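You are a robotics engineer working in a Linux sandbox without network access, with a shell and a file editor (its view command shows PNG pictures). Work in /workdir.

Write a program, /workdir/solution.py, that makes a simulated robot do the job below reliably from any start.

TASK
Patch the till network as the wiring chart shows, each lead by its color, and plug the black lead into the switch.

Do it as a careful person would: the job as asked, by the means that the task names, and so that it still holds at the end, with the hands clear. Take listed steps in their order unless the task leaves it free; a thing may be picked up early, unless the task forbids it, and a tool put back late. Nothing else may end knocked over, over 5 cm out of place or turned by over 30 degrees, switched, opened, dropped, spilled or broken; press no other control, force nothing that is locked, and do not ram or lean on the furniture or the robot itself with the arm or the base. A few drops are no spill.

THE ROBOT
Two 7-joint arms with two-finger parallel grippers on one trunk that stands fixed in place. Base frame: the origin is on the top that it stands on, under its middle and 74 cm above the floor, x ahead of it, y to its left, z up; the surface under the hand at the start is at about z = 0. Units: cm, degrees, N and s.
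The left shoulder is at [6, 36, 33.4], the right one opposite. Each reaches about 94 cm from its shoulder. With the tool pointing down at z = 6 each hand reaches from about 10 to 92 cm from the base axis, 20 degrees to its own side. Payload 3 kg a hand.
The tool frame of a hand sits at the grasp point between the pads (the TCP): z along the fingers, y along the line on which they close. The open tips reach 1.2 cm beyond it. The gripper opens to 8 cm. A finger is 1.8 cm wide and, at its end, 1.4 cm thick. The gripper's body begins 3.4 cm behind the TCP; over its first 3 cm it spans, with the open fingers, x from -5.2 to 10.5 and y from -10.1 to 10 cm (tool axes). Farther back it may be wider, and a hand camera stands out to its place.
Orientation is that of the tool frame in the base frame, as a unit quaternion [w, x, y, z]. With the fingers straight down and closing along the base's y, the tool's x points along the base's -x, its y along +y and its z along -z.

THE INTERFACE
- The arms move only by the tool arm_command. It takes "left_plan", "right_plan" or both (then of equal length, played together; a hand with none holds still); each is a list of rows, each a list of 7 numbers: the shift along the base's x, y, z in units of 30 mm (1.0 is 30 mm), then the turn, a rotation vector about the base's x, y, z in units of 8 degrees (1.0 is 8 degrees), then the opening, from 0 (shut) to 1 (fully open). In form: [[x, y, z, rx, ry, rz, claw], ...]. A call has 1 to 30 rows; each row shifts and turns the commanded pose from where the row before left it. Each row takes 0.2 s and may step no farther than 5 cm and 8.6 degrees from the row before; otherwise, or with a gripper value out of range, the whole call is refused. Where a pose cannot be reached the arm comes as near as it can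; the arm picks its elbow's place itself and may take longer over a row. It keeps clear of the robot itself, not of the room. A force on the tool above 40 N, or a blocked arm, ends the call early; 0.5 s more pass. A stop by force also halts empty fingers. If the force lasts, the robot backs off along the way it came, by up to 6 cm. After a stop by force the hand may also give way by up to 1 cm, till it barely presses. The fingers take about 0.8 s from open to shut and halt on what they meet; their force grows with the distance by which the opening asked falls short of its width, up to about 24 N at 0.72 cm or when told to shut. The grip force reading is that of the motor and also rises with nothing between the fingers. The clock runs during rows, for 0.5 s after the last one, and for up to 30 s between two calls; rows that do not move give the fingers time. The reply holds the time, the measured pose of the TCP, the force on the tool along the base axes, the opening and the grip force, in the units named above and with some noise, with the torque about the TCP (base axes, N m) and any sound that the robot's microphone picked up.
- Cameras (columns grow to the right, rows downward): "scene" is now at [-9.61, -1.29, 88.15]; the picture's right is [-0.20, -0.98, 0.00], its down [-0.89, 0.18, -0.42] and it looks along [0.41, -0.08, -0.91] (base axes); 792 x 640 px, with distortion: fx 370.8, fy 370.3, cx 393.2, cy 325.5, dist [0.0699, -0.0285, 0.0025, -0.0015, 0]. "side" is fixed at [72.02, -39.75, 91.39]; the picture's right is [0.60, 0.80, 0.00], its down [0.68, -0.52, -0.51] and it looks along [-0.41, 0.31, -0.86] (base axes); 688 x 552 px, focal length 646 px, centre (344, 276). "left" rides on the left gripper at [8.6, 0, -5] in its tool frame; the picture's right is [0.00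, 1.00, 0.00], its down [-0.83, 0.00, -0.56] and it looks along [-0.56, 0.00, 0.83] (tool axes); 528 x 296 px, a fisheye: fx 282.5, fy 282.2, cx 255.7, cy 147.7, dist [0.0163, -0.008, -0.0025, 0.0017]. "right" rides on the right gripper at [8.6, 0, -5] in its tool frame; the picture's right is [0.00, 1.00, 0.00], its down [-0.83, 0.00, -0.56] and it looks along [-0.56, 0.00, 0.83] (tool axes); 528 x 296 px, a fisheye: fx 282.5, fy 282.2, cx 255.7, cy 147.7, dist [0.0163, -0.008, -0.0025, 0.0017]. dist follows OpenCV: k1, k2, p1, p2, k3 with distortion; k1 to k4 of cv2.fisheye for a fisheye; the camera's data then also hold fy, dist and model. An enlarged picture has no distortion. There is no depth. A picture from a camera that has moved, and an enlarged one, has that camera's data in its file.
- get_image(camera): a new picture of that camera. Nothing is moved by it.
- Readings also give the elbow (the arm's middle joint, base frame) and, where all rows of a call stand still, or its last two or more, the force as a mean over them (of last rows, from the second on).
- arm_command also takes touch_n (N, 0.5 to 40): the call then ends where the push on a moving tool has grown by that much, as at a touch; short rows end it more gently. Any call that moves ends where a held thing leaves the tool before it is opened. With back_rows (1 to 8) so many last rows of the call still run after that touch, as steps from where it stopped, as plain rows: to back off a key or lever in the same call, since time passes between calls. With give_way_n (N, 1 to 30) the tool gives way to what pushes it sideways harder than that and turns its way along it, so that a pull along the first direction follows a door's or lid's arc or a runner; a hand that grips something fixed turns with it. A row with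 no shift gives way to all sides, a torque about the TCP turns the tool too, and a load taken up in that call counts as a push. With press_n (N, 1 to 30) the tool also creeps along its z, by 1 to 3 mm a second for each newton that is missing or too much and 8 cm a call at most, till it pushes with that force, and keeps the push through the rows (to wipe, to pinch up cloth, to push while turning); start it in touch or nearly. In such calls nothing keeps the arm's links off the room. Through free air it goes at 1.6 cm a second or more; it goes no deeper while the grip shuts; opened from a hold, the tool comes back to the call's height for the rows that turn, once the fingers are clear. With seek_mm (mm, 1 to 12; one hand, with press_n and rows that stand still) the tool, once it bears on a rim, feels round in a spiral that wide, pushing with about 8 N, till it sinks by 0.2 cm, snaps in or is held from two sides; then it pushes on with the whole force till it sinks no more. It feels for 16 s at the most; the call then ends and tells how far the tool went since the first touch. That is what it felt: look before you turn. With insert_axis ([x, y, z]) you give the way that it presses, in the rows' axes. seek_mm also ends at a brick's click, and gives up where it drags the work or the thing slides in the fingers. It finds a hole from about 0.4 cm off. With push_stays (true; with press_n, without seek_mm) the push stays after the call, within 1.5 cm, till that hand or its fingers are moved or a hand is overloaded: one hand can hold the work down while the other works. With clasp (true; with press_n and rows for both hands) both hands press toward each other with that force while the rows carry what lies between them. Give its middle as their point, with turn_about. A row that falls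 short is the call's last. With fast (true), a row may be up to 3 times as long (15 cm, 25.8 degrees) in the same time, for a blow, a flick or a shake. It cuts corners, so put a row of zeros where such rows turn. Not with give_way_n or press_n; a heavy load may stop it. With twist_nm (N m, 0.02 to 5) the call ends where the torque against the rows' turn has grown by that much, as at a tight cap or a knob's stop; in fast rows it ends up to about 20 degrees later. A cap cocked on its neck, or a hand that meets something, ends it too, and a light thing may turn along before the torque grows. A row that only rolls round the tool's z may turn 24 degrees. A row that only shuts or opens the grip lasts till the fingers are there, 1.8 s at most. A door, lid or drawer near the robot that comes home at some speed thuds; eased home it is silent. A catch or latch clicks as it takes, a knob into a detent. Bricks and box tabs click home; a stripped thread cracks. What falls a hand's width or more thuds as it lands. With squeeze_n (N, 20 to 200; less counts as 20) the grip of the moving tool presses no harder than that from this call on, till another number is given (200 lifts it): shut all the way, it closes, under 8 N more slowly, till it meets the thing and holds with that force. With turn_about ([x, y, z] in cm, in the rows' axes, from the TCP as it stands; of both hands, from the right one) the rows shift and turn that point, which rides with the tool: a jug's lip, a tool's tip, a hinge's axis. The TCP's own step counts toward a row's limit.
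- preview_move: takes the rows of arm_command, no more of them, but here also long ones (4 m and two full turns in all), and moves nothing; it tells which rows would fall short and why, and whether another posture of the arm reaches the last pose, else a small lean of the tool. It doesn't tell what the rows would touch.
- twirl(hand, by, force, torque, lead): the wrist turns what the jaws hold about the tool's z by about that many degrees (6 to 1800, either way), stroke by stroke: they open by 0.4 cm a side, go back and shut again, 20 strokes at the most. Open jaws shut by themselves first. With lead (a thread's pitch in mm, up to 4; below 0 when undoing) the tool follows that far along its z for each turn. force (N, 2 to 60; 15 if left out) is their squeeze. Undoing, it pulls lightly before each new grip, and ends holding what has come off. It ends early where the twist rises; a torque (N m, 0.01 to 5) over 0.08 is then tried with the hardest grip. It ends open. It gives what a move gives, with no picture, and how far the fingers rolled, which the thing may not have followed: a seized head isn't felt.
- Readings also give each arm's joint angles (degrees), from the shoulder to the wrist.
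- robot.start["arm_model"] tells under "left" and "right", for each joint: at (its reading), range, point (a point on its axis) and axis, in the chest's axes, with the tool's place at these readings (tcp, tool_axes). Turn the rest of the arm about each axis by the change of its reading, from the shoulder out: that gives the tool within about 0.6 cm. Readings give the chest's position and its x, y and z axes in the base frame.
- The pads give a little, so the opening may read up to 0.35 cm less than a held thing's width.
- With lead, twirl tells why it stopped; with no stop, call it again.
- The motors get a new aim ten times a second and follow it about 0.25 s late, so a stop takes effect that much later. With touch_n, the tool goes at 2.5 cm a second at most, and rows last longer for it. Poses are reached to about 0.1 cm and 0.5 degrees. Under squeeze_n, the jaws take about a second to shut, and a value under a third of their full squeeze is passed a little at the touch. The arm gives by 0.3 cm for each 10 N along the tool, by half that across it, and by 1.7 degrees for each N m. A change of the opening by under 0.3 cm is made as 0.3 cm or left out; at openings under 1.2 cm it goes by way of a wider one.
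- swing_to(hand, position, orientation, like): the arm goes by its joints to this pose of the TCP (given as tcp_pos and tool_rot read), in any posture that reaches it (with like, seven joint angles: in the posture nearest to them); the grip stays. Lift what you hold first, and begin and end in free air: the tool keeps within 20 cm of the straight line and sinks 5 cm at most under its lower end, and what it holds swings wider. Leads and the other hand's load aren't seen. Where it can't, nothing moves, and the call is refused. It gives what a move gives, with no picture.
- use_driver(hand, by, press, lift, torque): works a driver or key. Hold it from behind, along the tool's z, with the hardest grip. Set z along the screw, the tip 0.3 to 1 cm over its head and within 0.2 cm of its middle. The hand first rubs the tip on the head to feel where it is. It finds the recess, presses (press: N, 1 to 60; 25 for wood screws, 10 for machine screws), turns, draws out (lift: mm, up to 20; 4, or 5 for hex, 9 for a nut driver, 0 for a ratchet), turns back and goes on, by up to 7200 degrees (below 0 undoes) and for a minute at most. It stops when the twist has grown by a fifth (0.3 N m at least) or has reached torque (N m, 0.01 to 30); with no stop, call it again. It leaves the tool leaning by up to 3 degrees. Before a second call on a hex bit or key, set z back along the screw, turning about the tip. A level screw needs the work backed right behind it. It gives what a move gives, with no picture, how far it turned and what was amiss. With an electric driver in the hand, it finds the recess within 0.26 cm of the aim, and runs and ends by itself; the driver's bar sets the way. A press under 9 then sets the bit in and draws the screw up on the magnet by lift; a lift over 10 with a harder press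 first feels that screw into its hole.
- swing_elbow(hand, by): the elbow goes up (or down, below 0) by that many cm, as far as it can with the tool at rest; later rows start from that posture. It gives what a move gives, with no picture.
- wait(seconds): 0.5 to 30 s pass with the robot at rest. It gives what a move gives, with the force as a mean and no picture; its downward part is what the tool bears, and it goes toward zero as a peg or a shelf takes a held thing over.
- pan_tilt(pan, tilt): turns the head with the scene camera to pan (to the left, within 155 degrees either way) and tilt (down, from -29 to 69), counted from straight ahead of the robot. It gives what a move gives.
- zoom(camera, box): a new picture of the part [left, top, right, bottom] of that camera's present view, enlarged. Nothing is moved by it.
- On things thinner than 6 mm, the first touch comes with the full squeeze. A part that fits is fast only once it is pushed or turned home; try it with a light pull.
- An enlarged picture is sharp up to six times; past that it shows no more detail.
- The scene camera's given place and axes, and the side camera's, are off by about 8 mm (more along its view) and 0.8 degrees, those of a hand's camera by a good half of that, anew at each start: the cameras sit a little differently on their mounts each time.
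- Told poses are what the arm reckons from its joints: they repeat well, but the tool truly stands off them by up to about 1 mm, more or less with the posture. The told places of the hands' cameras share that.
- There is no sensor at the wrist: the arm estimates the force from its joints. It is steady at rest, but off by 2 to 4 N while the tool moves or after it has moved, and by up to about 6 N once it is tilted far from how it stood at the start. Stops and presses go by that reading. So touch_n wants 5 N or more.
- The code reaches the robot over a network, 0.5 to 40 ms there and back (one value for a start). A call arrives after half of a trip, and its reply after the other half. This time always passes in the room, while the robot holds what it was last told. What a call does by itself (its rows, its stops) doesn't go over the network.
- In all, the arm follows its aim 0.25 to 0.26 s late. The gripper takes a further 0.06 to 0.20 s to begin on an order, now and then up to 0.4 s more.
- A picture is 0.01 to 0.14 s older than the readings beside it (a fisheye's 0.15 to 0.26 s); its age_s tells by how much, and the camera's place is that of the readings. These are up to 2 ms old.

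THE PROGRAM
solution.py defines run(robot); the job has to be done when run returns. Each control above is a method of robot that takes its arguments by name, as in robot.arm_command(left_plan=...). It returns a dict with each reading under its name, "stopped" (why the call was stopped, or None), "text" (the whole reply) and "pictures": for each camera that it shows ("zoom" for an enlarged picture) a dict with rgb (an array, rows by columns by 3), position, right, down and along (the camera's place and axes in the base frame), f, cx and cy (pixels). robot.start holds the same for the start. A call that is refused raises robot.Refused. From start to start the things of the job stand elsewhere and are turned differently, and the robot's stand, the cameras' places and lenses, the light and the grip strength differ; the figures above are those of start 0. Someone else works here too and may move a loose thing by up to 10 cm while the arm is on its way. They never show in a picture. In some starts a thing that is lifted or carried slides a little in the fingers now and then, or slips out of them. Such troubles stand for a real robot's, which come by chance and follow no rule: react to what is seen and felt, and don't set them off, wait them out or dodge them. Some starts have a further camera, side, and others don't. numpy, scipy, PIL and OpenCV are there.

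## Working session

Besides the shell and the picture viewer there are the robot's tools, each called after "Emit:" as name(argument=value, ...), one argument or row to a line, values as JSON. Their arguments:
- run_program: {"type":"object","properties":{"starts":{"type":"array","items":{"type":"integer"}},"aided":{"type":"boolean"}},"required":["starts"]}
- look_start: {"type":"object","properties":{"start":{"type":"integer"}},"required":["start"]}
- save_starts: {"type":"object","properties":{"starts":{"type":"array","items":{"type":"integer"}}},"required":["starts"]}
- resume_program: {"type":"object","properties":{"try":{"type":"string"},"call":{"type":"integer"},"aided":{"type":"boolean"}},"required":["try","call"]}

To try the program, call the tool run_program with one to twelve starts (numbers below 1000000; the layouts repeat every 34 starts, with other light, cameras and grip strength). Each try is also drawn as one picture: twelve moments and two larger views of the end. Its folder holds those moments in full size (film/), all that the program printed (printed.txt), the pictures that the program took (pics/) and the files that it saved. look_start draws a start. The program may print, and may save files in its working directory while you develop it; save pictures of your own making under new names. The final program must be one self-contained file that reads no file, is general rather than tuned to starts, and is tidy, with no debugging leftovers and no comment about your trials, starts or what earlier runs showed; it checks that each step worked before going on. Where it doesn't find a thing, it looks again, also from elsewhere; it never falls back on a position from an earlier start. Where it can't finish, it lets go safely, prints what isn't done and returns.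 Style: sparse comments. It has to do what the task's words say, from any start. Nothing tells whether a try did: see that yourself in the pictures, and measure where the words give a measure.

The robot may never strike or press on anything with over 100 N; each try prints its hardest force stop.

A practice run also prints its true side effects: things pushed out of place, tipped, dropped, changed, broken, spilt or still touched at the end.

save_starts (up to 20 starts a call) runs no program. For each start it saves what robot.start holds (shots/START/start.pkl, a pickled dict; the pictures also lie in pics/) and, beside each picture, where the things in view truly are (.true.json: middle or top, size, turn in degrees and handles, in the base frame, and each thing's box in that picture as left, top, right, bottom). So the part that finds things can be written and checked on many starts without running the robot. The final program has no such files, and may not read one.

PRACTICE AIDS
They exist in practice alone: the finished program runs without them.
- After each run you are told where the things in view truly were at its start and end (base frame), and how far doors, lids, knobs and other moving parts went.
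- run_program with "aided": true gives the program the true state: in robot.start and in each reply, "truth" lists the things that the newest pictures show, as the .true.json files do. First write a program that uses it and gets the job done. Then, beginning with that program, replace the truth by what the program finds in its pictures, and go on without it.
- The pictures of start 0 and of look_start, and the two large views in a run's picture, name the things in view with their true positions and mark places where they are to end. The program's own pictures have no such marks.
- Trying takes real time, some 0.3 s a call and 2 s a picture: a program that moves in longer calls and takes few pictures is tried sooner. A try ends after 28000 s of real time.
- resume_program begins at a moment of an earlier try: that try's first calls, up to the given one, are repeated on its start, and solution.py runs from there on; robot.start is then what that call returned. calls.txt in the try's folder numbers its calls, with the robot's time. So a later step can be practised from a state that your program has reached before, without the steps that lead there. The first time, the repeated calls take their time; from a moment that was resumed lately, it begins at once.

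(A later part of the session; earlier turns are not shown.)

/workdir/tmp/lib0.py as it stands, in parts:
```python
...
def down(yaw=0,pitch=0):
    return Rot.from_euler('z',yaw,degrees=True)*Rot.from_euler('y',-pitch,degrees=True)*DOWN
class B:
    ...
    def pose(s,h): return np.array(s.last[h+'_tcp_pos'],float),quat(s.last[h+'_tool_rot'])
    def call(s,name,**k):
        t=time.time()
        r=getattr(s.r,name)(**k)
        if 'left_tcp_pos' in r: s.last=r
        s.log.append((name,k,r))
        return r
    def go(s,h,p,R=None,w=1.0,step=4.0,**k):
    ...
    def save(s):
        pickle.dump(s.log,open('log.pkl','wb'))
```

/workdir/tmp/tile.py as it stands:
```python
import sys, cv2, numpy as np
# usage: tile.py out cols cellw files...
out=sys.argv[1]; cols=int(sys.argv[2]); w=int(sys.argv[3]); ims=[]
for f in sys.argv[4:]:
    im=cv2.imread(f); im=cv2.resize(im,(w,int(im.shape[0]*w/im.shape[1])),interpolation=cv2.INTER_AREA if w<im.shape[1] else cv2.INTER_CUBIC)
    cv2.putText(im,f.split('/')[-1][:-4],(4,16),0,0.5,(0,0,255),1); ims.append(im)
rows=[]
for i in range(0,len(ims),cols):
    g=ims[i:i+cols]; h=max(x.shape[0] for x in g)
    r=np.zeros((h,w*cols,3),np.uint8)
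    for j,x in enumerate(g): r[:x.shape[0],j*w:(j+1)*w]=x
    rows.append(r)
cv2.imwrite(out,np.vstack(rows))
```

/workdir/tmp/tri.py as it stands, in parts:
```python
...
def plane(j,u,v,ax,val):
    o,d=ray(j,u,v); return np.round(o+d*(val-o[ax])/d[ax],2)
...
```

View /workdir/tmp/a.png

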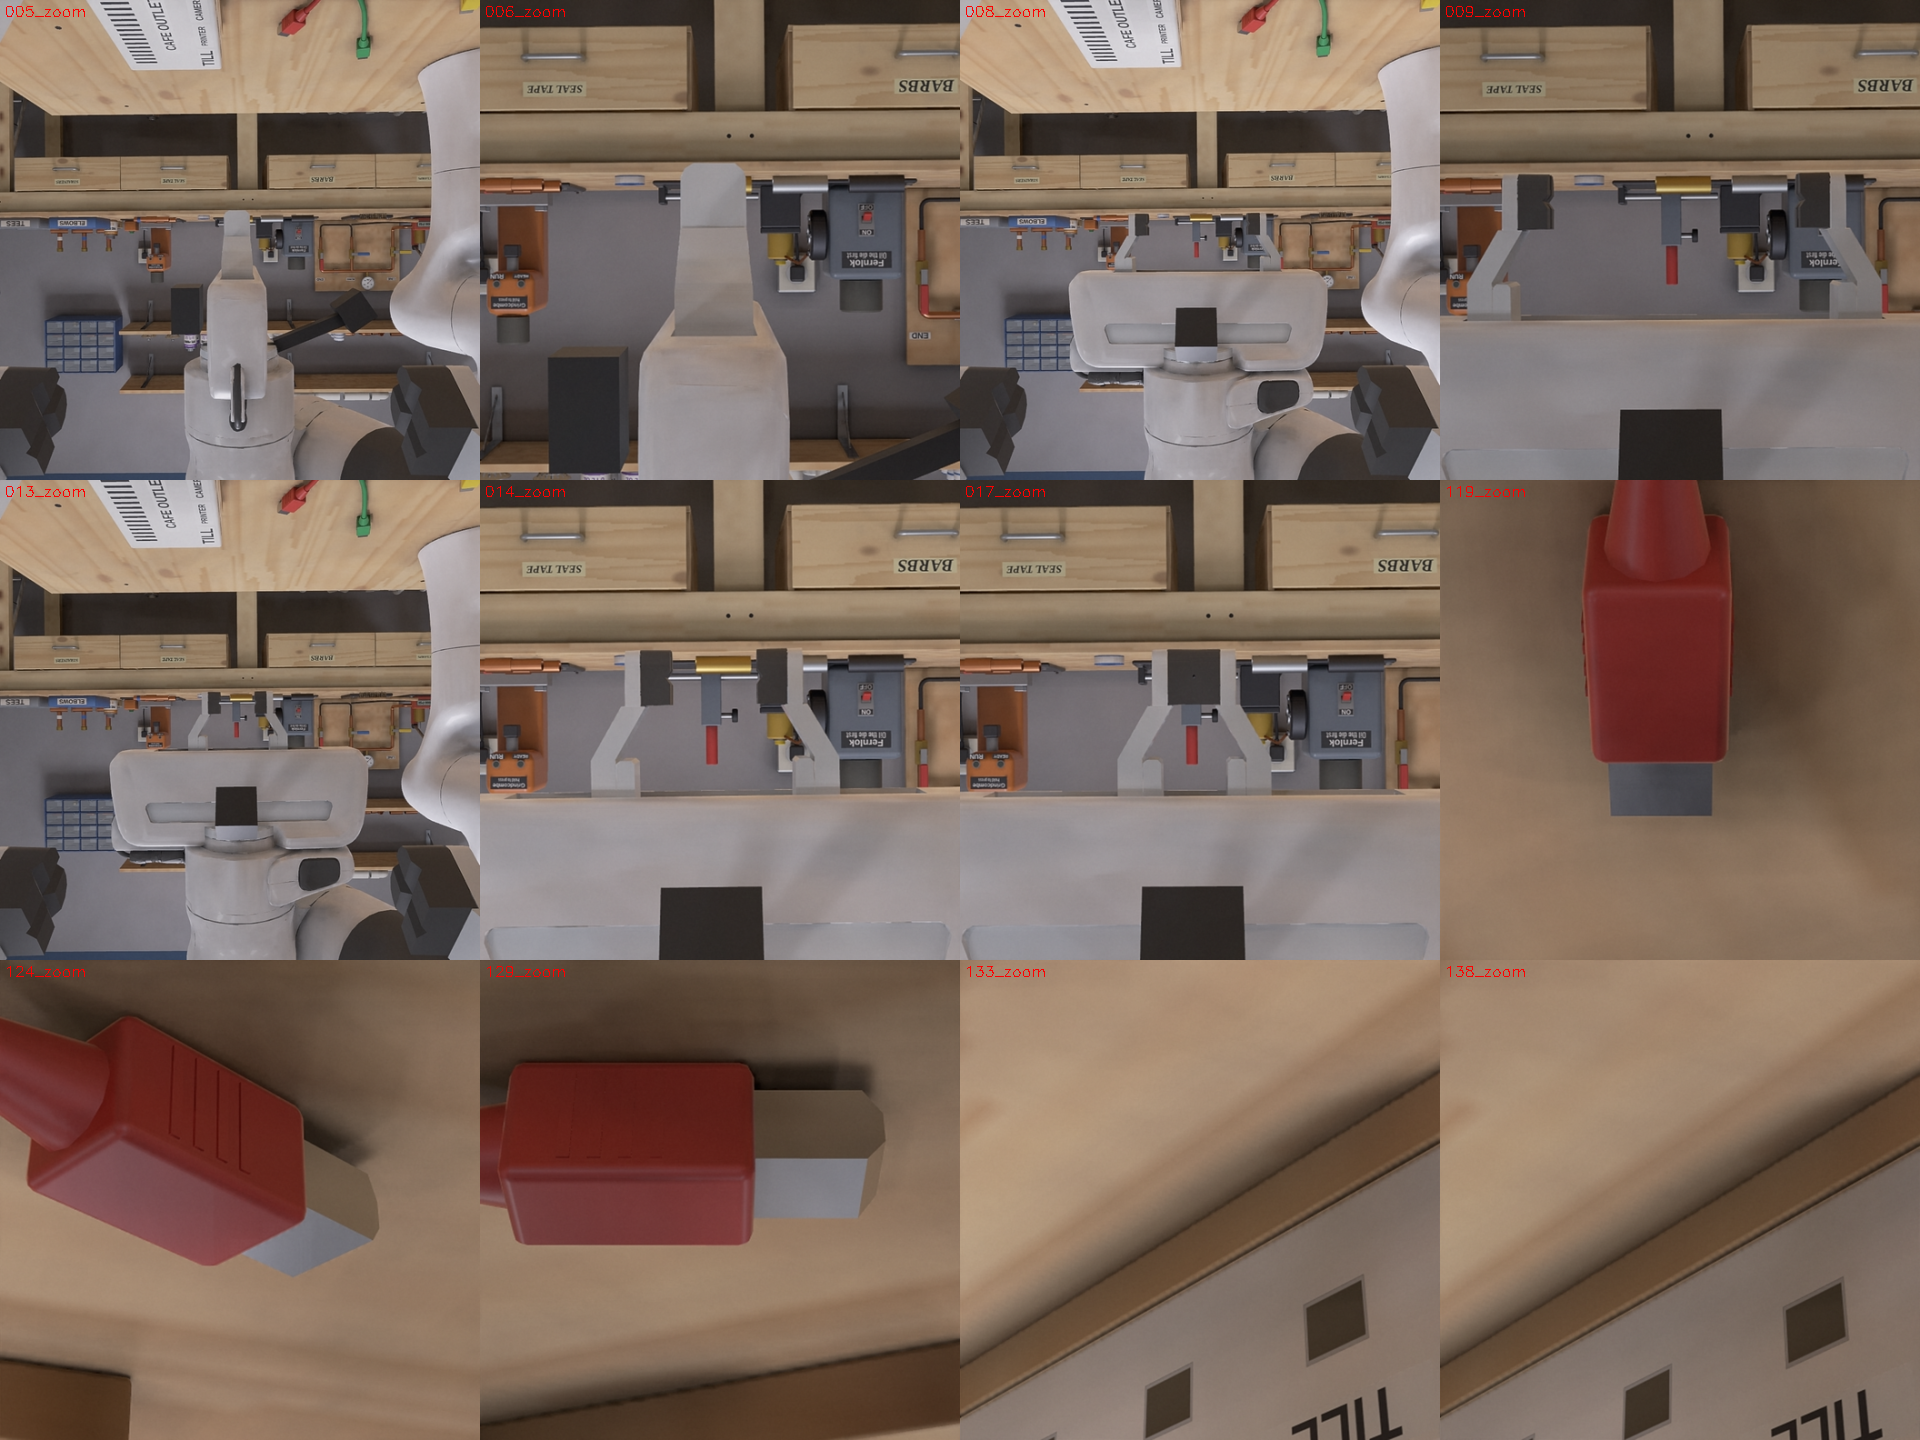

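```bash
cd /workdir; cat > tmp/rect.py <<'E'
import pickle, numpy as np, cv2, sys
sys.path.insert(0,'tmp')
from tri import *
log=pickle.load(open('runs/004_start0/log.pkl','rb'))
Z=[];last=None
for n,k,r in log:
    if 'left_tcp_pos' in r: last=r
    if n=='zoom': Z.append((k['camera'],r['pictures']['zoom'],last,list(r.keys())))
print(Z[0][3])
def proj(p,X):
    R=np.array([p['right'],p['down'],p['along']]); c=(X-p['position'])@R.T
    return np.stack([p['f']*c[...,0]/c[...,2]+p['cx'],p['f']*c[...,1]/c[...,2]+p['cy']],-1)
if __name__=='__main__':
    s=480/528
    for i,pts,ax,val in [(0,[(237,210),(208,282),(267,282),(222,272),(171,288),(200,288),(171,334),(377,313),(352,290),(365,335),(186,380),(294,380),(186,440)],1,12),(2,[(1070-960,275),(1327-960,275),(1075-960,360),(1140-960,214),(1143-960,400),(1310-960,390)],1,12)]:
        p=Z[i][1]
        print([tuple(np.round(plane(p,u/s,v/s,ax,val)-[38,12,22],1).tolist()) for u,v in pts])
    p=Z[5][1]; print([tuple(np.round(plane(p,(u-480)/s,(v-480)/s,1,12-0.9)-[38,12,22],2).tolist()) for u,v in [(626,652),(641,650),(671,652),(671,705),(624,706),(592,760),(592,795),(758,650),(801,652),(840,762)]])
    out=[]
    for h,p,l,_ in Z[7:33]:
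        y0=l[h+'_tcp_pos'][1]
        ys=np.arange(20,-2,-0.025) if y0>0 else np.arange(-6.5,-28.5,-0.025)
        zs=np.arange(4.6,2.4,-0.025)
        X=np.stack(np.broadcast_arrays(40.5,ys[None,:],zs[:,None]),-1)
        uv=proj(p,X).astype(np.float32)
        out.append(cv2.remap(p['rgb'],uv[...,0],uv[...,1],cv2.INTER_CUBIC)[:,:880])
    cv2.imwrite('tmp/a.png',np.hstack([np.vstack(out[:13]),np.vstack(out[13:])])[...,::-1])
E
python3 tmp/rect.py
```

```text
['stopped', 'text', '1.71 times; it has an f, cx and cy of its own', 'pictures']
[(0.2, 0.0, -1.7), (2.5, 0.0, 4.0), (-2.2, 0.0, 4.0), (1.4, 0.0, 3.2), (5.4, 0.0, 4.5), (3.1, 0.0, 4.5), (5.5, 0.0, 8.2), (-11.0, 0.0, 6.5), (-9.0, 0.0, 4.7), (-10.0, 0.0, 8.3), (4.3, 0.0, 11.8), (-4.4, 0.0, 11.9), (4.3, 0.0, 16.6)]
[(10.3, 0.0, 3.4), (-10.2, 0.0, 3.5), (9.9, 0.0, 10.2), (4.7, 0.0, -1.4), (4.5, 0.0, 13.4), (-8.8, 0.0, 12.7)]
[(2.86, -0.9, -1.48), (2.39, -0.9, -1.54), (1.46, -0.9, -1.48), (1.46, -0.9, 0.17), (2.92, -0.9, 0.2), (3.92, -0.9, 1.88), (3.93, -0.9, 2.97), (-1.25, -0.9, -1.53), (-2.59, -0.9, -1.46), (-3.79, -0.9, 1.96)]
```

View /workdir/tmp/a.png

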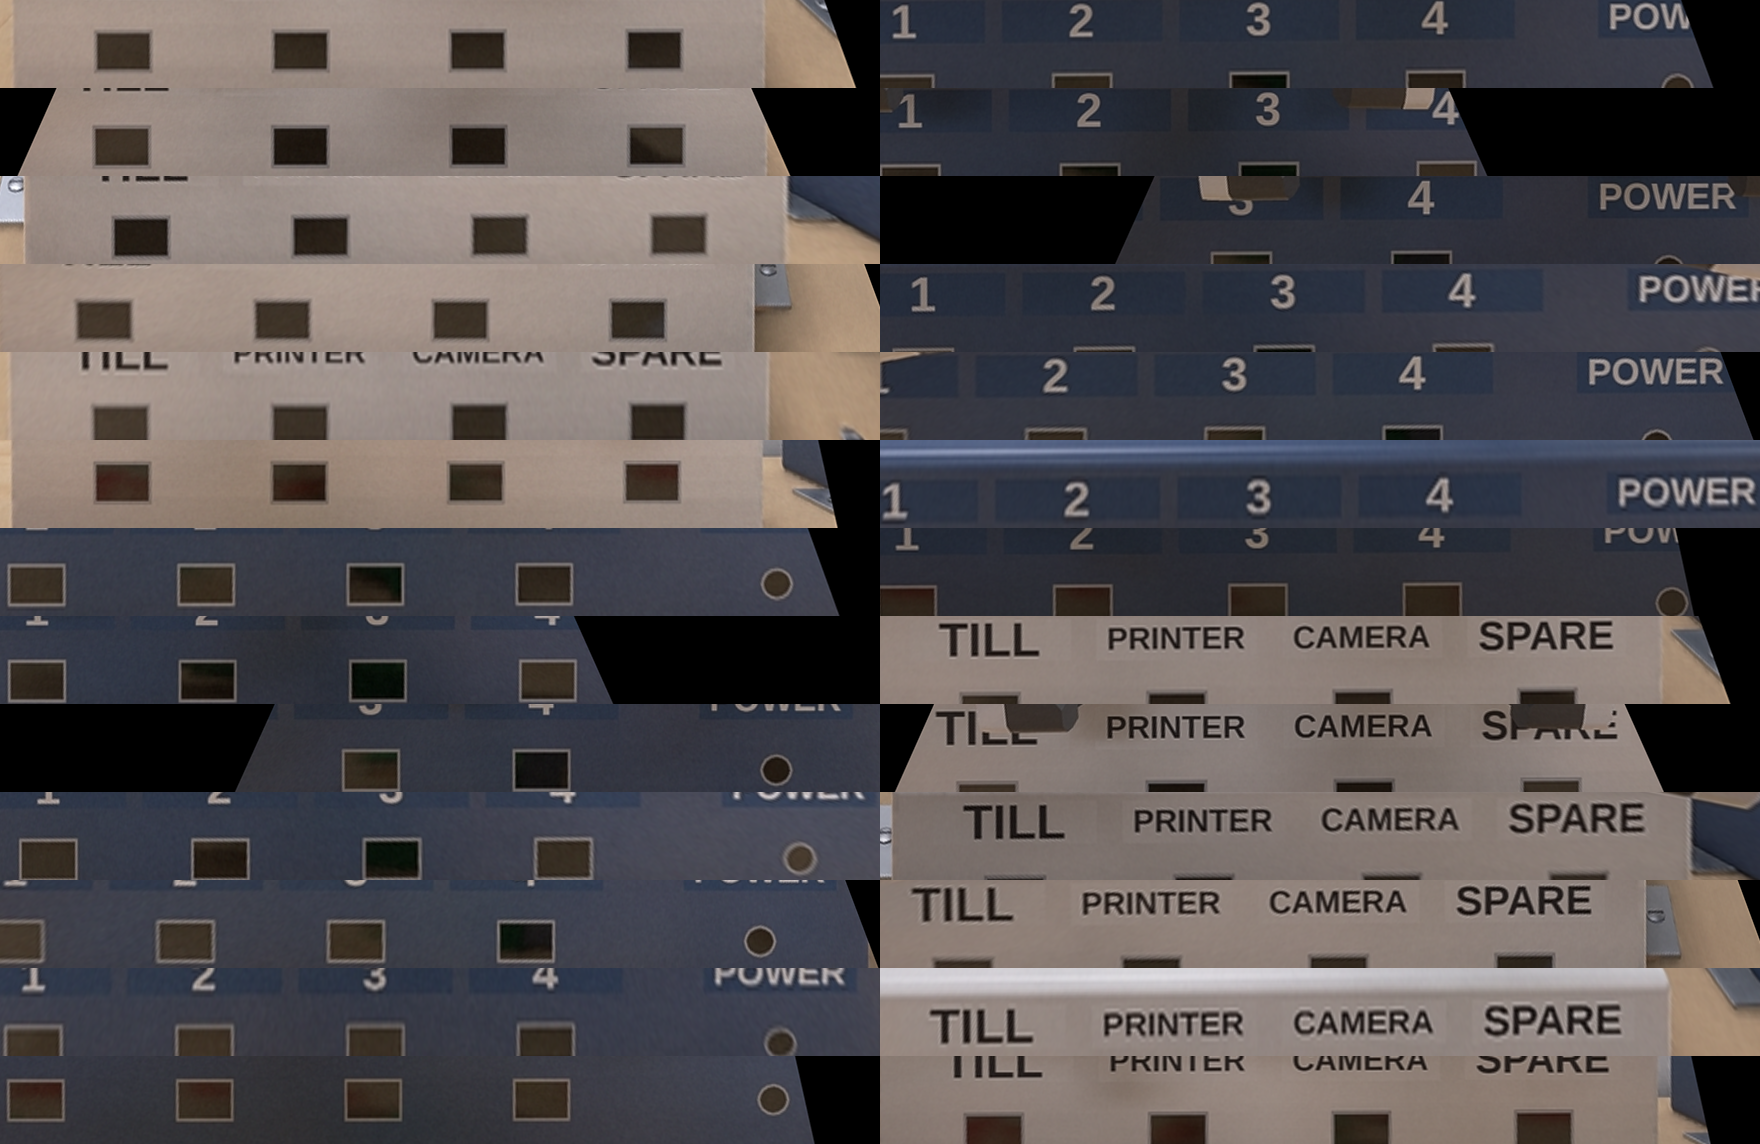

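```bash
cd /workdir; cat > tmp/ba.py <<'E'
import pickle, numpy as np, cv2, sys
from scipy.spatial.transform import Rotation as Rot
from scipy.optimize import least_squares
from scipy import ndimage as ndi
sys.path.insert(0,'tmp')
def quat(q): return Rot.from_quat([q[1],q[2],q[3],q[0]])
def load(f):
    log=pickle.load(open(f,'rb')); Z=[];last=None
    for n,k,r in log:
        if 'left_tcp_pos' in r: last=r
        if n=='zoom': Z.append((k['camera'],r['pictures']['zoom'],last))
    return Z
def camRt(p,e):
    R=np.array([p['right'],p['down'],p['along']]).T
    U,_,V=np.linalg.svd(R); R=U@V
    return R@Rot.from_rotvec(e[3:],degrees=True).as_matrix(), p['position']+R@e[:3]
def proj(p,X,e=np.zeros(6)):
    R,t=camRt(p,e); c=(X-t)@R
    return np.stack([p['f']*c[...,0]/c[...,2]+p['cx'],p['f']*c[...,1]/c[...,2]+p['cy']],-1)
S=0.02
def patch(p,e,C,hw,hh):
    ys=-np.arange(-round(hw/S),round(hw/S)+1)*S; zs=-np.arange(-round(hh/S),round(hh/S)+1)*S
    X=C+np.stack(np.broadcast_arrays(0.,ys[None,:],zs[:,None]),-1)
    uv=proj(p,X,e).astype(np.float32)
    g=np.log(p['rgb'].astype(np.float32).mean(2)+10)
    ok=(uv.min()>0)&(uv.max()<527)
    return cv2.remap(g,uv[...,0],uv[...,1],cv2.INTER_CUBIC),ok
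def peak(a):
    i=int(np.clip(np.argmax(a),1,len(a)-2)); d=a[i-1]-2*a[i]+a[i+1]
    return i+(0.5*(a[i-1]-a[i+1])/d if d<0 else 0)
def find(p,e,C,rng,rnd=False):
    w,h=(0.33,0.33) if rnd else (0.645,0.46)
    g,ok=patch(p,e,C,w+rng[0]+.15,h+rng[1]+.15)
    gx=ndi.gaussian_filter(g,1.5,order=(0,1)); gy=ndi.gaussian_filter(g,1.5,order=(1,0))
    n=(9 if rnd else 35)
    ax=ndi.uniform_filter1d(gx,n,0); ay=ndi.uniform_filter1d(gy,n,1)
    a,b=round(w/S),round(h/S)
    mx=lambda v,ax: ndi.maximum_filter1d(v,5,ax)
    sc=np.minimum.reduce([np.roll(mx(-ax,1),a,1),np.roll(mx(ax,1),-a,1),np.roll(mx(-ay,0),b,0),np.roll(mx(ay,0),-b,0)])
    sc=ndi.gaussian_filter(sc,1.5)
    sc[:b+6]=0;sc[-b-6:]=0;sc[:,:a+6]=0;sc[:,-a-6:]=0
    i,j=np.unravel_index(np.argmax(sc),sc.shape)
    if sc[i,j]<0.02: return None
    L=j-a-5+peak(-ax[i,j-a-5:j-a+6]); R=j+a-5+peak(ax[i,j+a-5:j+a+6])
    T=i-b-5+peak(-ay[i-b-5:i-b+6,j]); B=i+b-5+peak(ay[i+b-5:i+b+6,j])
    X=C+np.array([0,-((L+R)/2-(g.shape[1]-1)/2)*S,-((T+B)/2-(g.shape[0]-1)/2)*S])
    uv=proj(p,X,e)
    if uv.min()<25 or uv.max()>503: return None
    return uv,(R-L)*S,(B-T)*S,sc[i,j]
if __name__=='__main__':
    Z=load('runs/004_start0/log.pkl')[7:33]
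    Y=np.array([16.9,12.45,8.05,3.65,-7.4,-11.65,-15.9,-20.1,-25.9])
    P=np.array([[40.5,y,3.3] for y in Y]); E={'left':np.zeros(6),'right':np.zeros(6)}
    for it in range(3):
        obs=[]
        for vi,(h,p,l) in enumerate(Z):
            y0=l[h+'_tcp_pos'][1]
            for k in range(9):
                if (k<4)!=(y0>0) : continue
                C=P[k]-[0,0,0.9 if (it==0 and h=='right') else 0]
                r=find(p,E[h],C,(0.9,0.9) if it==0 else (0.2,0.3),k==8)
                if r: obs.append((vi,k,r))
        def res(x):
            out=[]
            Q=np.stack([x[12]+x[13]*x[15:24]/20,x[15:24],np.full(9,x[14])],1)
            Q[4:,0]+=x[24]; Q[4:,2]+=x[25]; Q[8,2]+=x[26]
            for vi,k,r in obs:
                h,p,l=Z[vi]; e=x[:6] if h=='left' else x[6:12]
                d=np.linalg.norm(Q[k]-p['position'])
                out.append((proj(p,Q[k],e)-r[0])*d/p['f'])
            res.Q=Q
            return np.concatenate(out)
        x=least_squares(res,np.r_[E['left'],E['right'],40.5,0,3.3,P[:,1],0,0,0],loss='soft_l1',f_scale=0.03).x
        r=res(x); P=res.Q; E={'left':x[:6],'right':x[6:12]}
        print(len(obs),'rms',np.sqrt(np.mean(r**2)),np.median(abs(r)),np.round(x[:12],3)); print(np.round(P,3).T, np.round(np.diff(P[:,1]),3))
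    r=r.reshape(-1,2)
    for vi in range(26):
        m=[i for i,o in enumerate(obs) if o[0]==vi]
        print(vi,len(m),np.round(r[m].mean(0),3),np.round(r[m].std(0),3),np.round([obs[i][2][1] for i in m],2),np.round([obs[i][2][2] for i in m],2))
    pickle.dump((E,P),open('tmp/ba0.pkl','wb'))
E
python3 tmp/ba.py
```

```text
101 rms 0.08650556017602913 0.023707310630036955 [ 0.162 -0.463 -0.761  0.046  0.06  -0.1    0.321  0.333 -0.549  0.128
 -0.219  0.144]
[[ 39.459  39.482  39.506  39.529  39.439  39.461  39.483  39.505  39.536]
 [ 17.074  12.676   8.282   3.882  -7.307 -11.498 -15.693 -19.89  -25.687]
 [  3.402   3.402   3.402   3.402   3.352   3.352   3.352   3.352   3.325]] [ -4.397  -4.394  -4.4   -11.189  -4.192  -4.195  -4.197  -5.797]
109 rms 0.036796406764938394 0.023623303050751797 [ 0.138 -0.507 -0.749  0.005  0.082 -0.13   0.251  0.334 -0.531  0.23
 -0.037  0.168]
[[ 39.432  39.457  39.482  39.507  39.427  39.451  39.475  39.499  39.532]
 [ 17.055  12.662   8.272   3.883  -7.323 -11.519 -15.713 -19.908 -25.705]
 [  3.372   3.372   3.372   3.372   3.322   3.322   3.322   3.322   3.303]] [ -4.393  -4.391  -4.389 -11.206  -4.195  -4.194  -4.195  -5.797]
109 rms 0.03679801659301033 0.023543475852628344 [ 0.139 -0.507 -0.749  0.004  0.082 -0.129  0.251  0.334 -0.531  0.23
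 -0.037  0.168]
[[ 39.432  39.457  39.482  39.507  39.427  39.451  39.475  39.499  39.532]
 [ 17.056  12.663   8.272   3.883  -7.323 -11.519 -15.713 -19.907 -25.705]
 [  3.372   3.372   3.372   3.372   3.323   3.323   3.323   3.323   3.303]] [ -4.393  -4.391  -4.389 -11.206  -4.195  -4.194  -4.195  -5.797]
0 4 [ 0.028 -0.066] [0.008 0.003] [1.3  1.29 1.29 1.28] [0.88 0.88 0.88 0.88]
1 4 [ 0.032 -0.048] [0.03  0.003] [1.3  1.29 1.29 1.29] [0.89 0.88 0.88 0.88]
2 4 [ 0.008 -0.061] [0.011 0.016] [1.29 1.28 1.29 1.29] [0.88 0.88 0.89 0.89]
3 4 [ 0.055 -0.018] [0.012 0.008] [1.31 1.31 1.3  1.3 ] [0.89 0.89 0.89 0.89]
4 4 [ 0.038 -0.02 ] [0.024 0.003] [1.3  1.3  1.3  1.29] [0.89 0.88 0.91 0.88]
5 4 [-0.015 -0.011] [0.019 0.006] [1.29 1.29 1.29 1.29] [0.89 0.88 0.88 0.88]
6 5 [0.001 0.009] [0.009 0.009] [1.28 1.28 1.27 1.27 0.62] [0.87 0.87 0.87 0.87 0.61]
7 4 [0.001 0.047] [0.004 0.004] [1.29 1.28 1.27 1.28] [0.89 0.88 0.87 0.89]
8 3 [-0.016  0.088] [0.002 0.008] [1.29 1.29 0.63] [0.89 0.88 0.61]
9 5 [-0.098  0.08 ] [0.012 0.009] [1.29 1.28 1.26 1.26 0.59] [0.88 0.87 0.86 0.87 0.59]
10 5 [-0.004  0.02 ] [0.006 0.007] [1.26 1.27 1.28 1.27 0.63] [0.87 0.87 0.88 0.87 0.61]
11 5 [-0.006  0.023] [0.003 0.006] [1.27 1.27 1.27 1.27 0.6 ] [0.82 0.83 0.83 0.83 0.56]
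12 4 [-0.04  -0.018] [0.022 0.007] [1.28 1.28 1.27 1.27] [0.88 0.88 0.88 0.89]
13 4 [ 0.019 -0.045] [0.004 0.002] [1.29 1.28 1.27 1.28] [0.89 0.89 0.88 0.88]
14 4 [ 0.007 -0.033] [0.011 0.002] [1.28 1.28 1.27 1.27] [0.89 0.88 0.88 0.89]
15 3 [ 0.015 -0.035] [0.003 0.004] [1.29 1.28 0.63] [0.89 0.89 0.61]
16 5 [ 0.039 -0.024] [0.003 0.006] [1.29 1.28 1.26 1.26 0.59] [0.89 0.88 0.87 0.88 0.6 ]
17 5 [ 0.001 -0.021] [0.004 0.01 ] [1.26 1.28 1.28 1.28 0.63] [0.88 0.88 0.88 0.88 0.61]
18 5 [ 0.026 -0.022] [0.004 0.009] [1.27 1.27 1.27 1.27 0.61] [0.84 0.85 0.84 0.85 0.57]
19 4 [-0.011  0.01 ] [0.011 0.004] [1.29 1.29 1.29 1.28] [0.9  0.9  0.9  0.89]
20 4 [-0.026  0.043] [0.002 0.004] [1.3  1.3  1.29 1.29] [0.89 0.89 0.89 0.89]
21 4 [0.002 0.031] [0.017 0.005] [1.3  1.29 1.29 1.29] [0.9  0.89 0.89 0.89]
22 4 [-0.002  0.02 ] [0.007 0.012] [1.29 1.28 1.29 1.29] [0.89 0.89 0.89 0.9 ]
23 4 [-0.034  0.017] [0.002 0.007] [1.32 1.31 1.3  1.3 ] [0.9 0.9 0.9 0.9]
24 4 [-0.024  0.025] [0.008 0.005] [1.3  1.3  1.29 1.29] [0.9  0.91 0.91 0.89]
25 4 [-0.025  0.052] [0.014 0.004] [1.3 1.3 1.3 1.3] [0.9 0.9 0.9 0.9]
```

```bash
cd /workdir; cat > tmp/pl.py <<'E'
import sys; sys.path.insert(0,'tmp')
from ba import *
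E,P=pickle.load(open('tmp/ba0.pkl','rb'))
Z=load('runs/004_start0/log.pkl')[33:36]
s=480/528
def ray(p,u,v):
    R,t=camRt(p,E['right']); d=R@[(u/s-p['cx'])/p['f'],(v/s-p['cy'])/p['f'],1]; return t,d/np.linalg.norm(d)
Rp=Rot.from_euler('z',66,degrees=True); c=np.array([32.5,21.9,0])
def pl(i,u,v,ax,val):
    o,d=ray(Z[i][1],u,v); o=Rp.inv().apply(o-c); d=Rp.inv().apply(d); return np.round(o+d*(val-o[ax])/d[ax],2)
print('view0 nose top corners',pl(0,1609-1440,815-480,2,1.1),pl(0,1712-1440,815-480,2,1.1))
print('body top',pl(0,1591-1440,750-480,2,1.35),pl(0,1727-1440,750-480,2,1.35),pl(0,1660-1440,762-480,2,1.35),pl(0,1660-1440,592-480,2,1.37))
for n,u,v,z in [('nose tl',754,1158,1.1),('nose tr',754,1217,1.1),('ch l',868,1158,1.1),('ch r',859,1217,1.1),('tip l',885,1140,.92),('tip r',876,1196,.92),('back',504,1170,1.35),('front',752,1200,1.35),('far',620,1244,1.35)]: print(n,pl(2,u-480,v-960,2,z))
for n,u,v in [('nose top',800,1158),('nose bot',800,1090),('tip top',885,1140),('tip bot',882,1112),('ch',863,1090)]: print(n,pl(2,u-480,v-960,1,0.58),pl(2,u-480,v-960,1,-0.58))
print(pl(2,620-480,1063-960,1,-0.72),pl(2,620-480,1063-960,1,0.72))
E
python3 tmp/pl.py
```

```text
view0 nose top corners [ 1.73 -0.58  1.1 ] [1.73 0.62 1.1 ]
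body top [ 0.41 -0.72  1.35] [0.41 0.76 1.35] [0.59 0.03 1.35] [-1.82  0.05  1.37]
nose tl [0.59 0.43 1.1 ]
nose tr [ 0.62 -0.74  1.1 ]
ch l [1.72 0.43 1.1 ]
ch r [ 1.73 -0.74  1.1 ]
tip l [1.9  0.48 0.92]
tip r [ 1.91 -0.61  0.92]
back [-1.83  0.62  1.35]
front [0.57 0.05 1.35]
far [-0.79 -0.86  1.35]
nose top [1.03 0.58 1.19] [ 1.12 -0.58  0.47]
nose bot [1.07 0.58 0.39] [ 1.16 -0.58 -0.42]
tip top [1.88 0.58 0.99] [ 2.06 -0.58  0.25]
tip bot [1.88 0.58 0.66] [ 2.06 -0.58 -0.12]
ch [1.71 0.58 0.39] [ 1.87 -0.58 -0.42]
[-0.89 -0.72 -0.89] [-0.76  0.72  0.15]
```

```bash
cd /workdir; cat tmp/lib0.py > solution.py; cat >> solution.py <<'E'
def run(robot):
    b=B(robot)
    def zoom(h,cx=256,cy=148,s=264): return b.call('zoom',camera=h,box=[cx-s/2,cy-s/2,cx+s/2,cy+s/2])
    def show(r,h): print('   ',r[h+'_tcp_pos'],r[h+'_tool_rot'],r[h+'_contact_force'],r[h+'_torque'],r[h+'_gripper_width'],r[h+'_grasp_force'],r['stopped'],r['time_s'],[l for l in r['text'].split('\n') if not l.startswith(('left','right','chest','head','time'))])
    b.call('pan_tilt',pan=0,tilt=62)
    b.go('left',[45,45,32],down())
    h='right'
    b.go(h,[38,-10,25],down(30))
    for i in range(5): show(b.call('arm_command',right_plan=[[0,0,0,0,0,0,1]]),h)
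    for i in range(5): show(b.call('arm_command',right_plan=[[0.1/3,0,0,0,0,0,1]]),h)
    for i in range(5): show(b.call('arm_command',right_plan=[[0,0,0.02/3,0,0,0,1]]),h)
    c=np.array([32.5,21.9,0.7]); R=down(66); ax=np.array([np.cos(np.radians(66)),np.sin(np.radians(66)),0])
    g=c-0.75*ax+[0,0,0.7]
    b.go(h,g+[0,0,8],R,w=0.4)
    b.go(h,g,R,w=0.4,step=2,touch_n=8)
    zoom(h,256,230,130)
    show(b.call('arm_command',right_plan=[[0,0,0,0,0,0,0]]),h)
    zoom(h,256,260,100)
    b.go(h,g+[0,0,4],R,w=0,step=2)
    zoom(h,256,260,100)
    port=np.array([39.48,8.27,3.4])
    t=port+[-2.65,0,0.7]
    b.go(h,t+[-3,0,2],down(0),w=0,step=2)
    zoom(h,256,260,100); zoom(h,256,200,290)
    b.call('zoom',camera='scene',box=[250,250,550,450])
    b.go(h,t+[-0.6,0,0],down(0),w=0,step=1)
    zoom(h,256,270,100); zoom(h,256,220,290)
    b.call('get_image',camera='side')
    show(b.call('wait',seconds=0.5),h)
    for i in range(8):
        r=b.call('arm_command',right_plan=[[0.3/3,0,0,0,0,0,0]]+[[0]*7]*2); show(r,h)
        if r[h+'_contact_force'][0]<-25: break
    zoom(h,256,270,100)
    for i in range(1):
        r=b.call('arm_command',right_plan=[[-0.3/3,0,0,0,0,0,0]]+[[0]*7]*2); show(r,h)
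    show(b.call('arm_command',right_plan=[[0,0,0,0,0,0,0.4]]),h)
    b.go(h,b.pose(h)[0]+[0,0,6],down(0),w=0.4)
    zoom(h,256,200,130)
    b.go(h,[35,-35,25],down(0),w=0.4)
    b.call('zoom',camera='scene',box=[250,250,550,450])
    b.call('zoom',camera='scene',box=[400,270,530,390])
    b.save()
E
```

```text
(no output)
```

Emit:
run_program(
  starts=[0],
  aided=true,
)

```text
start 0: the program crashed; ended at 26 s after 23 calls; force stops 0; side effects: net red lead a is still touched; picture: runs/005_start0/film.png
truly, at the start (base frame, cm): yellow patch lead middle [21.3, -5.8, 0.3]; yellow plug middle [16.1, 17.5, 0.7], turned 12.0 degrees; yellow plug middle [26.3, -29.2, 0.7], turned -168.0 degrees; green patch lead middle [30.0, 5.2, 0.5]; green plug middle [23.3, 28.1, 0.7], turned 14.0 degrees; green plug middle [35.1, -18.1, 0.7], turned -174.0 degrees; red patch lead middle [28.3, -1.2, 0.3]; red plug middle [32.5, 21.9, 0.7], turned -24.0 degrees; red plug middle [30.3, -24.9, 0.7], turned -169.0 degrees; black power lead middle [30.1, -41.8, 0.6]; black plug middle [30.6, -37.1, 0.7], turned -62.0 degrees; chrome spout nut middle [43.6, -58.0, 0.6], turned -90.0 degrees; faucet lever middle [38.6, -50.2, 0.8], turned 0.0 degrees; wiring chart middle [61.6, -11.8, 13.3], turned -88.0 degrees; red valve cartridge middle [35.8, -58.0, 2.7], turned -70.0 degrees; chrome valve cover middle [43.6, -65.5, 1.6], turned -90.0 degrees
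truly, at the end (base frame, cm): yellow patch lead middle [21.3, -5.8, 0.3]; yellow plug middle [16.1, 17.5, 0.7], turned 12.0 degrees; yellow plug middle [26.3, -29.2, 0.7], turned -168.0 degrees; green patch lead middle [30.0, 5.2, 0.5]; green plug middle [23.3, 28.1, 0.7], turned 14.0 degrees; green plug middle [35.1, -18.1, 0.7], turned -174.0 degrees; red patch lead middle [28.3, -1.2, 0.3]; red plug middle [32.5, 21.9, 0.7], turned -24.0 degrees; red plug middle [30.3, -24.9, 0.7], turned -169.0 degrees; black power lead middle [30.1, -41.8, 0.6]; black plug middle [30.6, -37.1, 0.7], turned -62.0 degrees; wiring chart middle [61.6, -11.8, 13.3], turned -88.0 degrees
12.6 []
    [38.17, -10.06, 24.97] [0.001, -0.257, 0.966, 0.0] [0.3, -0.4, -0.9] [0.08, 0.1, -0.12] 8.0 0.0 None 13.3 []
    [38.27, -10.08, 24.96] [0.001, -0.257, 0.966, 0.0] [0.1, -0.2, -0.9] [0.01, 0.06, -0.12] 8.0 0.0 None 14.1 []
    [38.34, -10.08, 24.94] [0.001, -0.257, 0.966, 0.0] [-0.1, 0.0, -0.6] [-0.04, 0.11, -0.13] 8.0 0.1 None 14.8 []
    [38.47, -10.08, 24.94] [0.001, -0.257, 0.966, 0.0] [0.0, -0.1, -0.1] [-0.08, 0.11, -0.02] 8.0 0.1 None 15.6 []
    [38.47, -10.08, 24.95] [0.001, -0.257, 0.966, 0.0] [-0.1, -0.2, 0.0] [-0.08, 0.09, -0.03] 8.0 0.1 None 16.3 []
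    [38.48, -10.05, 25.07] [0.001, -0.257, 0.966, 0.0] [-0.6, 0.2, -0.2] [-0.02, -0.08, -0.05] 8.0 0.1 None 17.0 []
    [38.48, -10.05, 25.06] [0.001, -0.257, 0.966, 0.0] [-0.3, 0.1, 0.1] [-0.01, -0.05, -0.05] 8.0 0.1 None 17.8 []
    [38.48, -10.05, 25.06] [0.001, -0.257, 0.966, 0.0] [-0.5, 0.5, -0.1] [-0.05, -0.07, -0.05] 8.0 0.1 None 18.5 []
    [38.48, -10.05, 25.06] [0.001, -0.257, 0.966, 0.0] [-0.6, 0.2, 0.0] [-0.01, -0.08, -0.05] 8.0 0.0 None 19.2 []
go right [32.19 21.21  9.4 ] err [-0.   -0.05  0.03] [-0.25 -0.03  0.33] None [34.3, 38.7, 32.9, 107.9, -30.4, 42.6, 18.3] [-0.3, 0.4, 0.1] 3.22 21.6
go right [32.19 21.21  1.4 ] err [-0.   -0.    1.17] [-0.03 -0.16 -0.34] stopped in row 5 (right hand): the force on the tool changed by as much as was asked; the commanded pose now lies on the row's line, as far along as the tool got [38.3, 46.2, 27.7, 105.6, -34.6, 36.8, 21.4] [0.0, 1.5, 0.4] 3.22 25.2
    [32.16, 21.21, 2.58] [0.001, -0.543, 0.84, -0.001] [0.0, 1.7, 0.1] [-0.2, -0.06, -0.07] 1.41 23.6 None 26.4 []
Traceback (most recent call last):
  File "solution.py", line 49, in run
    zoom(h,256,260,100)
    ~~~~^^^^^^^^^^^^^^^
  File "solution.py", line 34, in zoom
    def zoom(h,cx=256,cy=148,s=264): return b.call('zoom',camera=h,box=[cx-s/2,cy-s/2,cx+s/2,cy+s/2])
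                                            ~~~~~~^^^^^^^^^^^^^^^^^^^^^^^^^^^^^^^^^^^^^^^^^^^^^^^^^^^
  File "solution.py", line 14, in call
    r=getattr(s.r,name)(**k)
Refused: 310.0 is not a number from 0 to 296
```

```bash
cd /workdir; head -c 2200 runs/005_start0/printed.txt; ls runs/005_start0/pics runs/005_start0/film;  python3 tmp/tile.py tmp/a.png 2 528 runs/005_start0/pics/*zoom.png
```

```text
go left [45 45 32] err [-0.02  0.06  0.01] [-0.11  0.    0.  ] None [6.2, -26.4, -18.3, 146.1, -9.2, 59.5, -5.6] [1.2, -1.8, -0.4] 8.0 3.9
go right [ 38 -10  25] err [ 0.1  -0.17 -0.02] [ 0.03 -0.11 -0.2 ] None [11.1, -18.9, 28.2, 149.9, 12.0, 47.4, 0.0] [0.7, 0.3, -1.2] 8.0 7.4
    [37.96, -10.07, 24.97] [0.001, -0.257, 0.966, 0.0] [0.3, 0.1, -1.1] [0.01, 0.08, -0.07] 8.0 0.0 None 8.9 []
    [37.96, -10.08, 24.98] [0.001, -0.257, 0.966, 0.0] [0.5, 0.0, -0.9] [0.01, 0.11, -0.07] 8.0 0.0 None 9.6 []
    [37.96, -10.08, 24.97] [0.001, -0.257, 0.966, 0.0] [0.2, 0.0, -1.1] [0.01, 0.07, -0.08] 8.0 0.0 None 10.4 []
    [37.96, -10.08, 24.98] [0.001, -0.257, 0.966, 0.0] [0.4, 0.3, -1.0] [-0.01, 0.09, -0.08] 8.0 0.0 None 11.1 []
    [37.96, -10.07, 24.98] [0.001, -0.257, 0.966, 0.0] [0.4, 0.2, -1.1] [0.0, 0.09, -0.07] 8.0 0.0 None 11.9 []
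    [38.05, -10.06, 24.95] [0.001, -0.257, 0.966, 0.0] [0.4, 0.1, -1.3] [0.04, 0.09, -0.14] 8.0 0.1 None 12.6 []
    [38.17, -10.06, 24.97] [0.001, -0.257, 0.966, 0.0] [0.3, -0.4, -0.9] [0.08, 0.1, -0.12] 8.0 0.0 None 13.3 []
    [38.27, -10.08, 24.96] [0.001, -0.257, 0.966, 0.0] [0.1, -0.2, -0.9] [0.01, 0.06, -0.12] 8.0 0.0 None 14.1 []
    [38.34, -10.08, 24.94] [0.001, -0.257, 0.966, 0.0] [-0.1, 0.0, -0.6] [-0.04, 0.11, -0.13] 8.0 0.1 None 14.8 []
    [38.47, -10.08, 24.94] [0.001, -0.257, 0.966, 0.0] [0.0, -0.1, -0.1] [-0.08, 0.11, -0.02] 8.0 0.1 None 15.6 []
    [38.47, -10.08, 24.95] [0.001, -0.257, 0.966, 0.0] [-0.1, -0.2, 0.0] [-0.08, 0.09, -0.03] 8.0 0.1 None 16.3 []
    [38.48, -10.05, 25.07] [0.001, -0.257, 0.966, 0.0] [-0.6, 0.2, -0.2] [-0.02, -0.08, -0.05] 8.0 0.1 None 17.0 []
    [38.48, -10.05, 25.06] [0.001, -0.257, 0.966, 0.0] [-0.3, 0.1, 0.1] [-0.01, -0.05, -0.05] 8.0 0.1 None 17.8 []
    [38.48, -10.05, 25.06] [0.001, -0.257, 0.966, 0.0] [-0.5, 0.5, -0.1] [-0.05, -0.07, -0.05] 8.0 0.1 None 18.5 []
    [38.48, -10.05, 25.06] [0.001, -0.257, 0.966, 0.0] [-0.6, 0.2, 0.0] [-0.01, -0.08, -0.05] 8.0 0.0 None 19.2 []
go right [32.19 21.21  9.4 ] err [-0.   -0.05  0.03] [-0.25 -0.03  0.33] None [34.3, 38.7, 32.9, 107.9, -30.4, 42.6, 18.3] [-0.3, 0.4, 0.1] 3.22 21.6
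go right [32.19 21.21  1.4 ] err [-0.   -0.    1.17] [-0.03 runs/005_start0/film:
00_0s.png
01_0s.png
02_7s.png
03_7s.png
04_13s.png
05_13s.png
06_18s.png
07_18s.png
08_25s.png
09_25s.png
10_26s.png
11_26s.png

runs/005_start0/pics:
000_left.json
000_left.png
000_right.json
000_right.png
000_scene.json
000_scene.png
000_side.json
000_side.png
025_zoom.json
025_zoom.png
```

View /workdir/tmp/a.png

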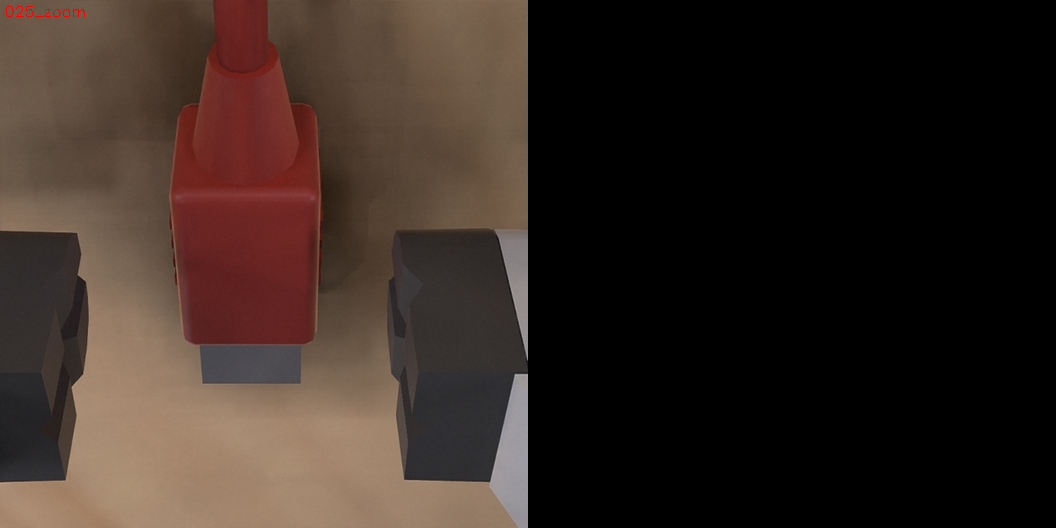

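```bash
cd /workdir; cat > tmp/lib1.py <<'E'
import numpy as np, cv2, pickle, time
from scipy.spatial.transform import Rotation as Rot

def quat(q): return Rot.from_quat([q[1],q[2],q[3],q[0]])
DOWN=Rot.from_quat([0,1,0,0])
def down(yaw=0,pitch=0,roll=0):
    return Rot.from_euler('ZYX',[yaw,-pitch,roll],degrees=True)*DOWN
def uv(a): return np.array([np.cos(np.radians(a)),np.sin(np.radians(a)),0])
class B:
    def __init__(s,robot):
        s.r=robot; s.last=robot.start; s.log=[]; s.cmd={h:s.pose(h) for h in ('left','right')}; s.w={h:(1.0 if s.last[h+'_gripper_width']>7 else 0.0) for h in ('left','right')}
    def pose(s,h): return np.array(s.last[h+'_tcp_pos'],float),quat(s.last[h+'_tool_rot'])
    def call(s,name,**k):
        r=getattr(s.r,name)(**k)
        if 'left_tcp_pos' in r: s.last=r
        s.log.append((name,k,r))
        return r
    def show(s,r,h,tag=''): print(len(s.log),tag,r[h+'_tcp_pos'],'F',r[h+'_contact_force'],'T',r[h+'_torque'],'w',r[h+'_gripper_width'],r[h+'_grasp_force'],r['stopped'],r['time_s'],[l for l in r['text'].split('\n') if not l.startswith(('left_','right_','chest','head','time','left joints','right joints'))])
    def go(s,h,p,R=None,w=None,step=4.0,rest=0,**k):
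        p0,R0=s.cmd[h]
        if R is None: R=R0
        if w is not None: s.w[h]=w
        p=np.array(p,float)
        d=p-p0; rv=(R*R0.inv()).as_rotvec(degrees=True)
        n=int(max(1,np.ceil(np.linalg.norm(d)/step),np.ceil(np.linalg.norm(rv)/8)))
        rows=[[*(d/n/3),*(rv/n/8),s.w[h]] for _ in range(n)]+[[0]*6+[s.w[h]]]*rest
        rows=[[float(x) for x in r] for r in rows]
        for i in range(0,len(rows),30):
            r=s.call('arm_command',**{h+'_plan':rows[i:i+30]},**k)
        p1,R1=s.pose(h)
        s.cmd[h]=(p,R) if not r['stopped'] and np.linalg.norm(p1-p)<1 and not k.get('press_n') else (p1,R1)
        s.show(r,h,f"go {h} err {np.round(p1-p,2)} {np.round((R1*R.inv()).as_rotvec(degrees=True),1)} q {np.round(r[h+'_joint angles']).astype(int)}")
        return r
    def by(s,h,d,**k): return s.go(h,s.cmd[h][0]+d,**k)
    def zoom(s,h,cx=256,cy=148,n=264):
        return s.call('zoom',camera=h,box=[cx-n/2,cy-2,cx+n/2,cy+2])
    def truth(s,r):
        t=r['truth']; t=t['things'] if isinstance(t,dict) else t
        t=[x for x in t if 'plug' in x['name']]
        print('  truth',[(x['name'][0],x['centre'],x['yaw'],x['tilt'],x['foot_top_z']) for x in t]); return t
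    def save(s):
        pickle.dump(s.log,open('log.pkl','wb'))
E
cat tmp/lib1.py > solution.py; cat >> solution.py <<'E'
def run(robot):
    b=B(robot)
    try: work(b)
    finally: b.save()
def work(b):
    b.call('pan_tilt',pan=0,tilt=62)
    park={'left':([40,55,35],down(20)),'right':([40,-55,35],down(-20))}
    for h in park: b.go(h,*park[h])
    def look(): return b.truth(b.call('zoom',camera='scene',box=[230,230,570,450]))
    def job(h,col,side,port,off=(0,0,0)):
        t=[x for x in look() if x['name'].startswith(col)]
        t=max(t,key=lambda x:side*x['centre'][1])
        c=np.array(t['centre']); yaw=(t['yaw']+90+180)%360-180
        R=down(yaw); g=c-0.75*uv(yaw); g[2]=1.35
        b.go(h,[40,0,30],down(yaw/2),w=0.4)
        b.go(h,g+[0,0,8],R)
        b.go(h,g,R,step=2,touch_n=8)
        b.zoom(h,256,250,130)
        b.by(h,[0,0,0],w=0)
        b.zoom(h,256,270,110)
        b.by(h,[0,0,4],step=2)
        b.zoom(h,256,270,110)
        t=np.array(port)+[-2.65,0,0.65]+off
        b.go(h,t+[-4,0,2],down(0),step=2)
        b.zoom(h,256,270,110); b.zoom(h,256,200,290)
        b.go(h,t+[-0.6,0,0],down(0),step=1,rest=2)
        b.zoom(h,256,270,110)
        b.call('get_image',camera='side')
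        for i in range(10):
            r=b.by(h,[0.3,0,0],rest=2)
            if r[h+'_contact_force'][0]<-28 or r['stopped']: break
        b.truth(b.zoom(h,256,270,110))
        for i in range(2): b.by(h,[-0.3,0,0],rest=2)
        b.by(h,[0,0,0],w=0.4)
        b.by(h,[0,0,7])
        b.truth(b.zoom(h,256,200,130))
        b.go(h,[40,0,30],down(0))
        b.go(h,*park[h])
    job('right','green',1,[39.46,12.66,3.4])
    job('left','green',-1,[39.43,-7.32,3.35])
    look()
E
```

```text
(no output)
```

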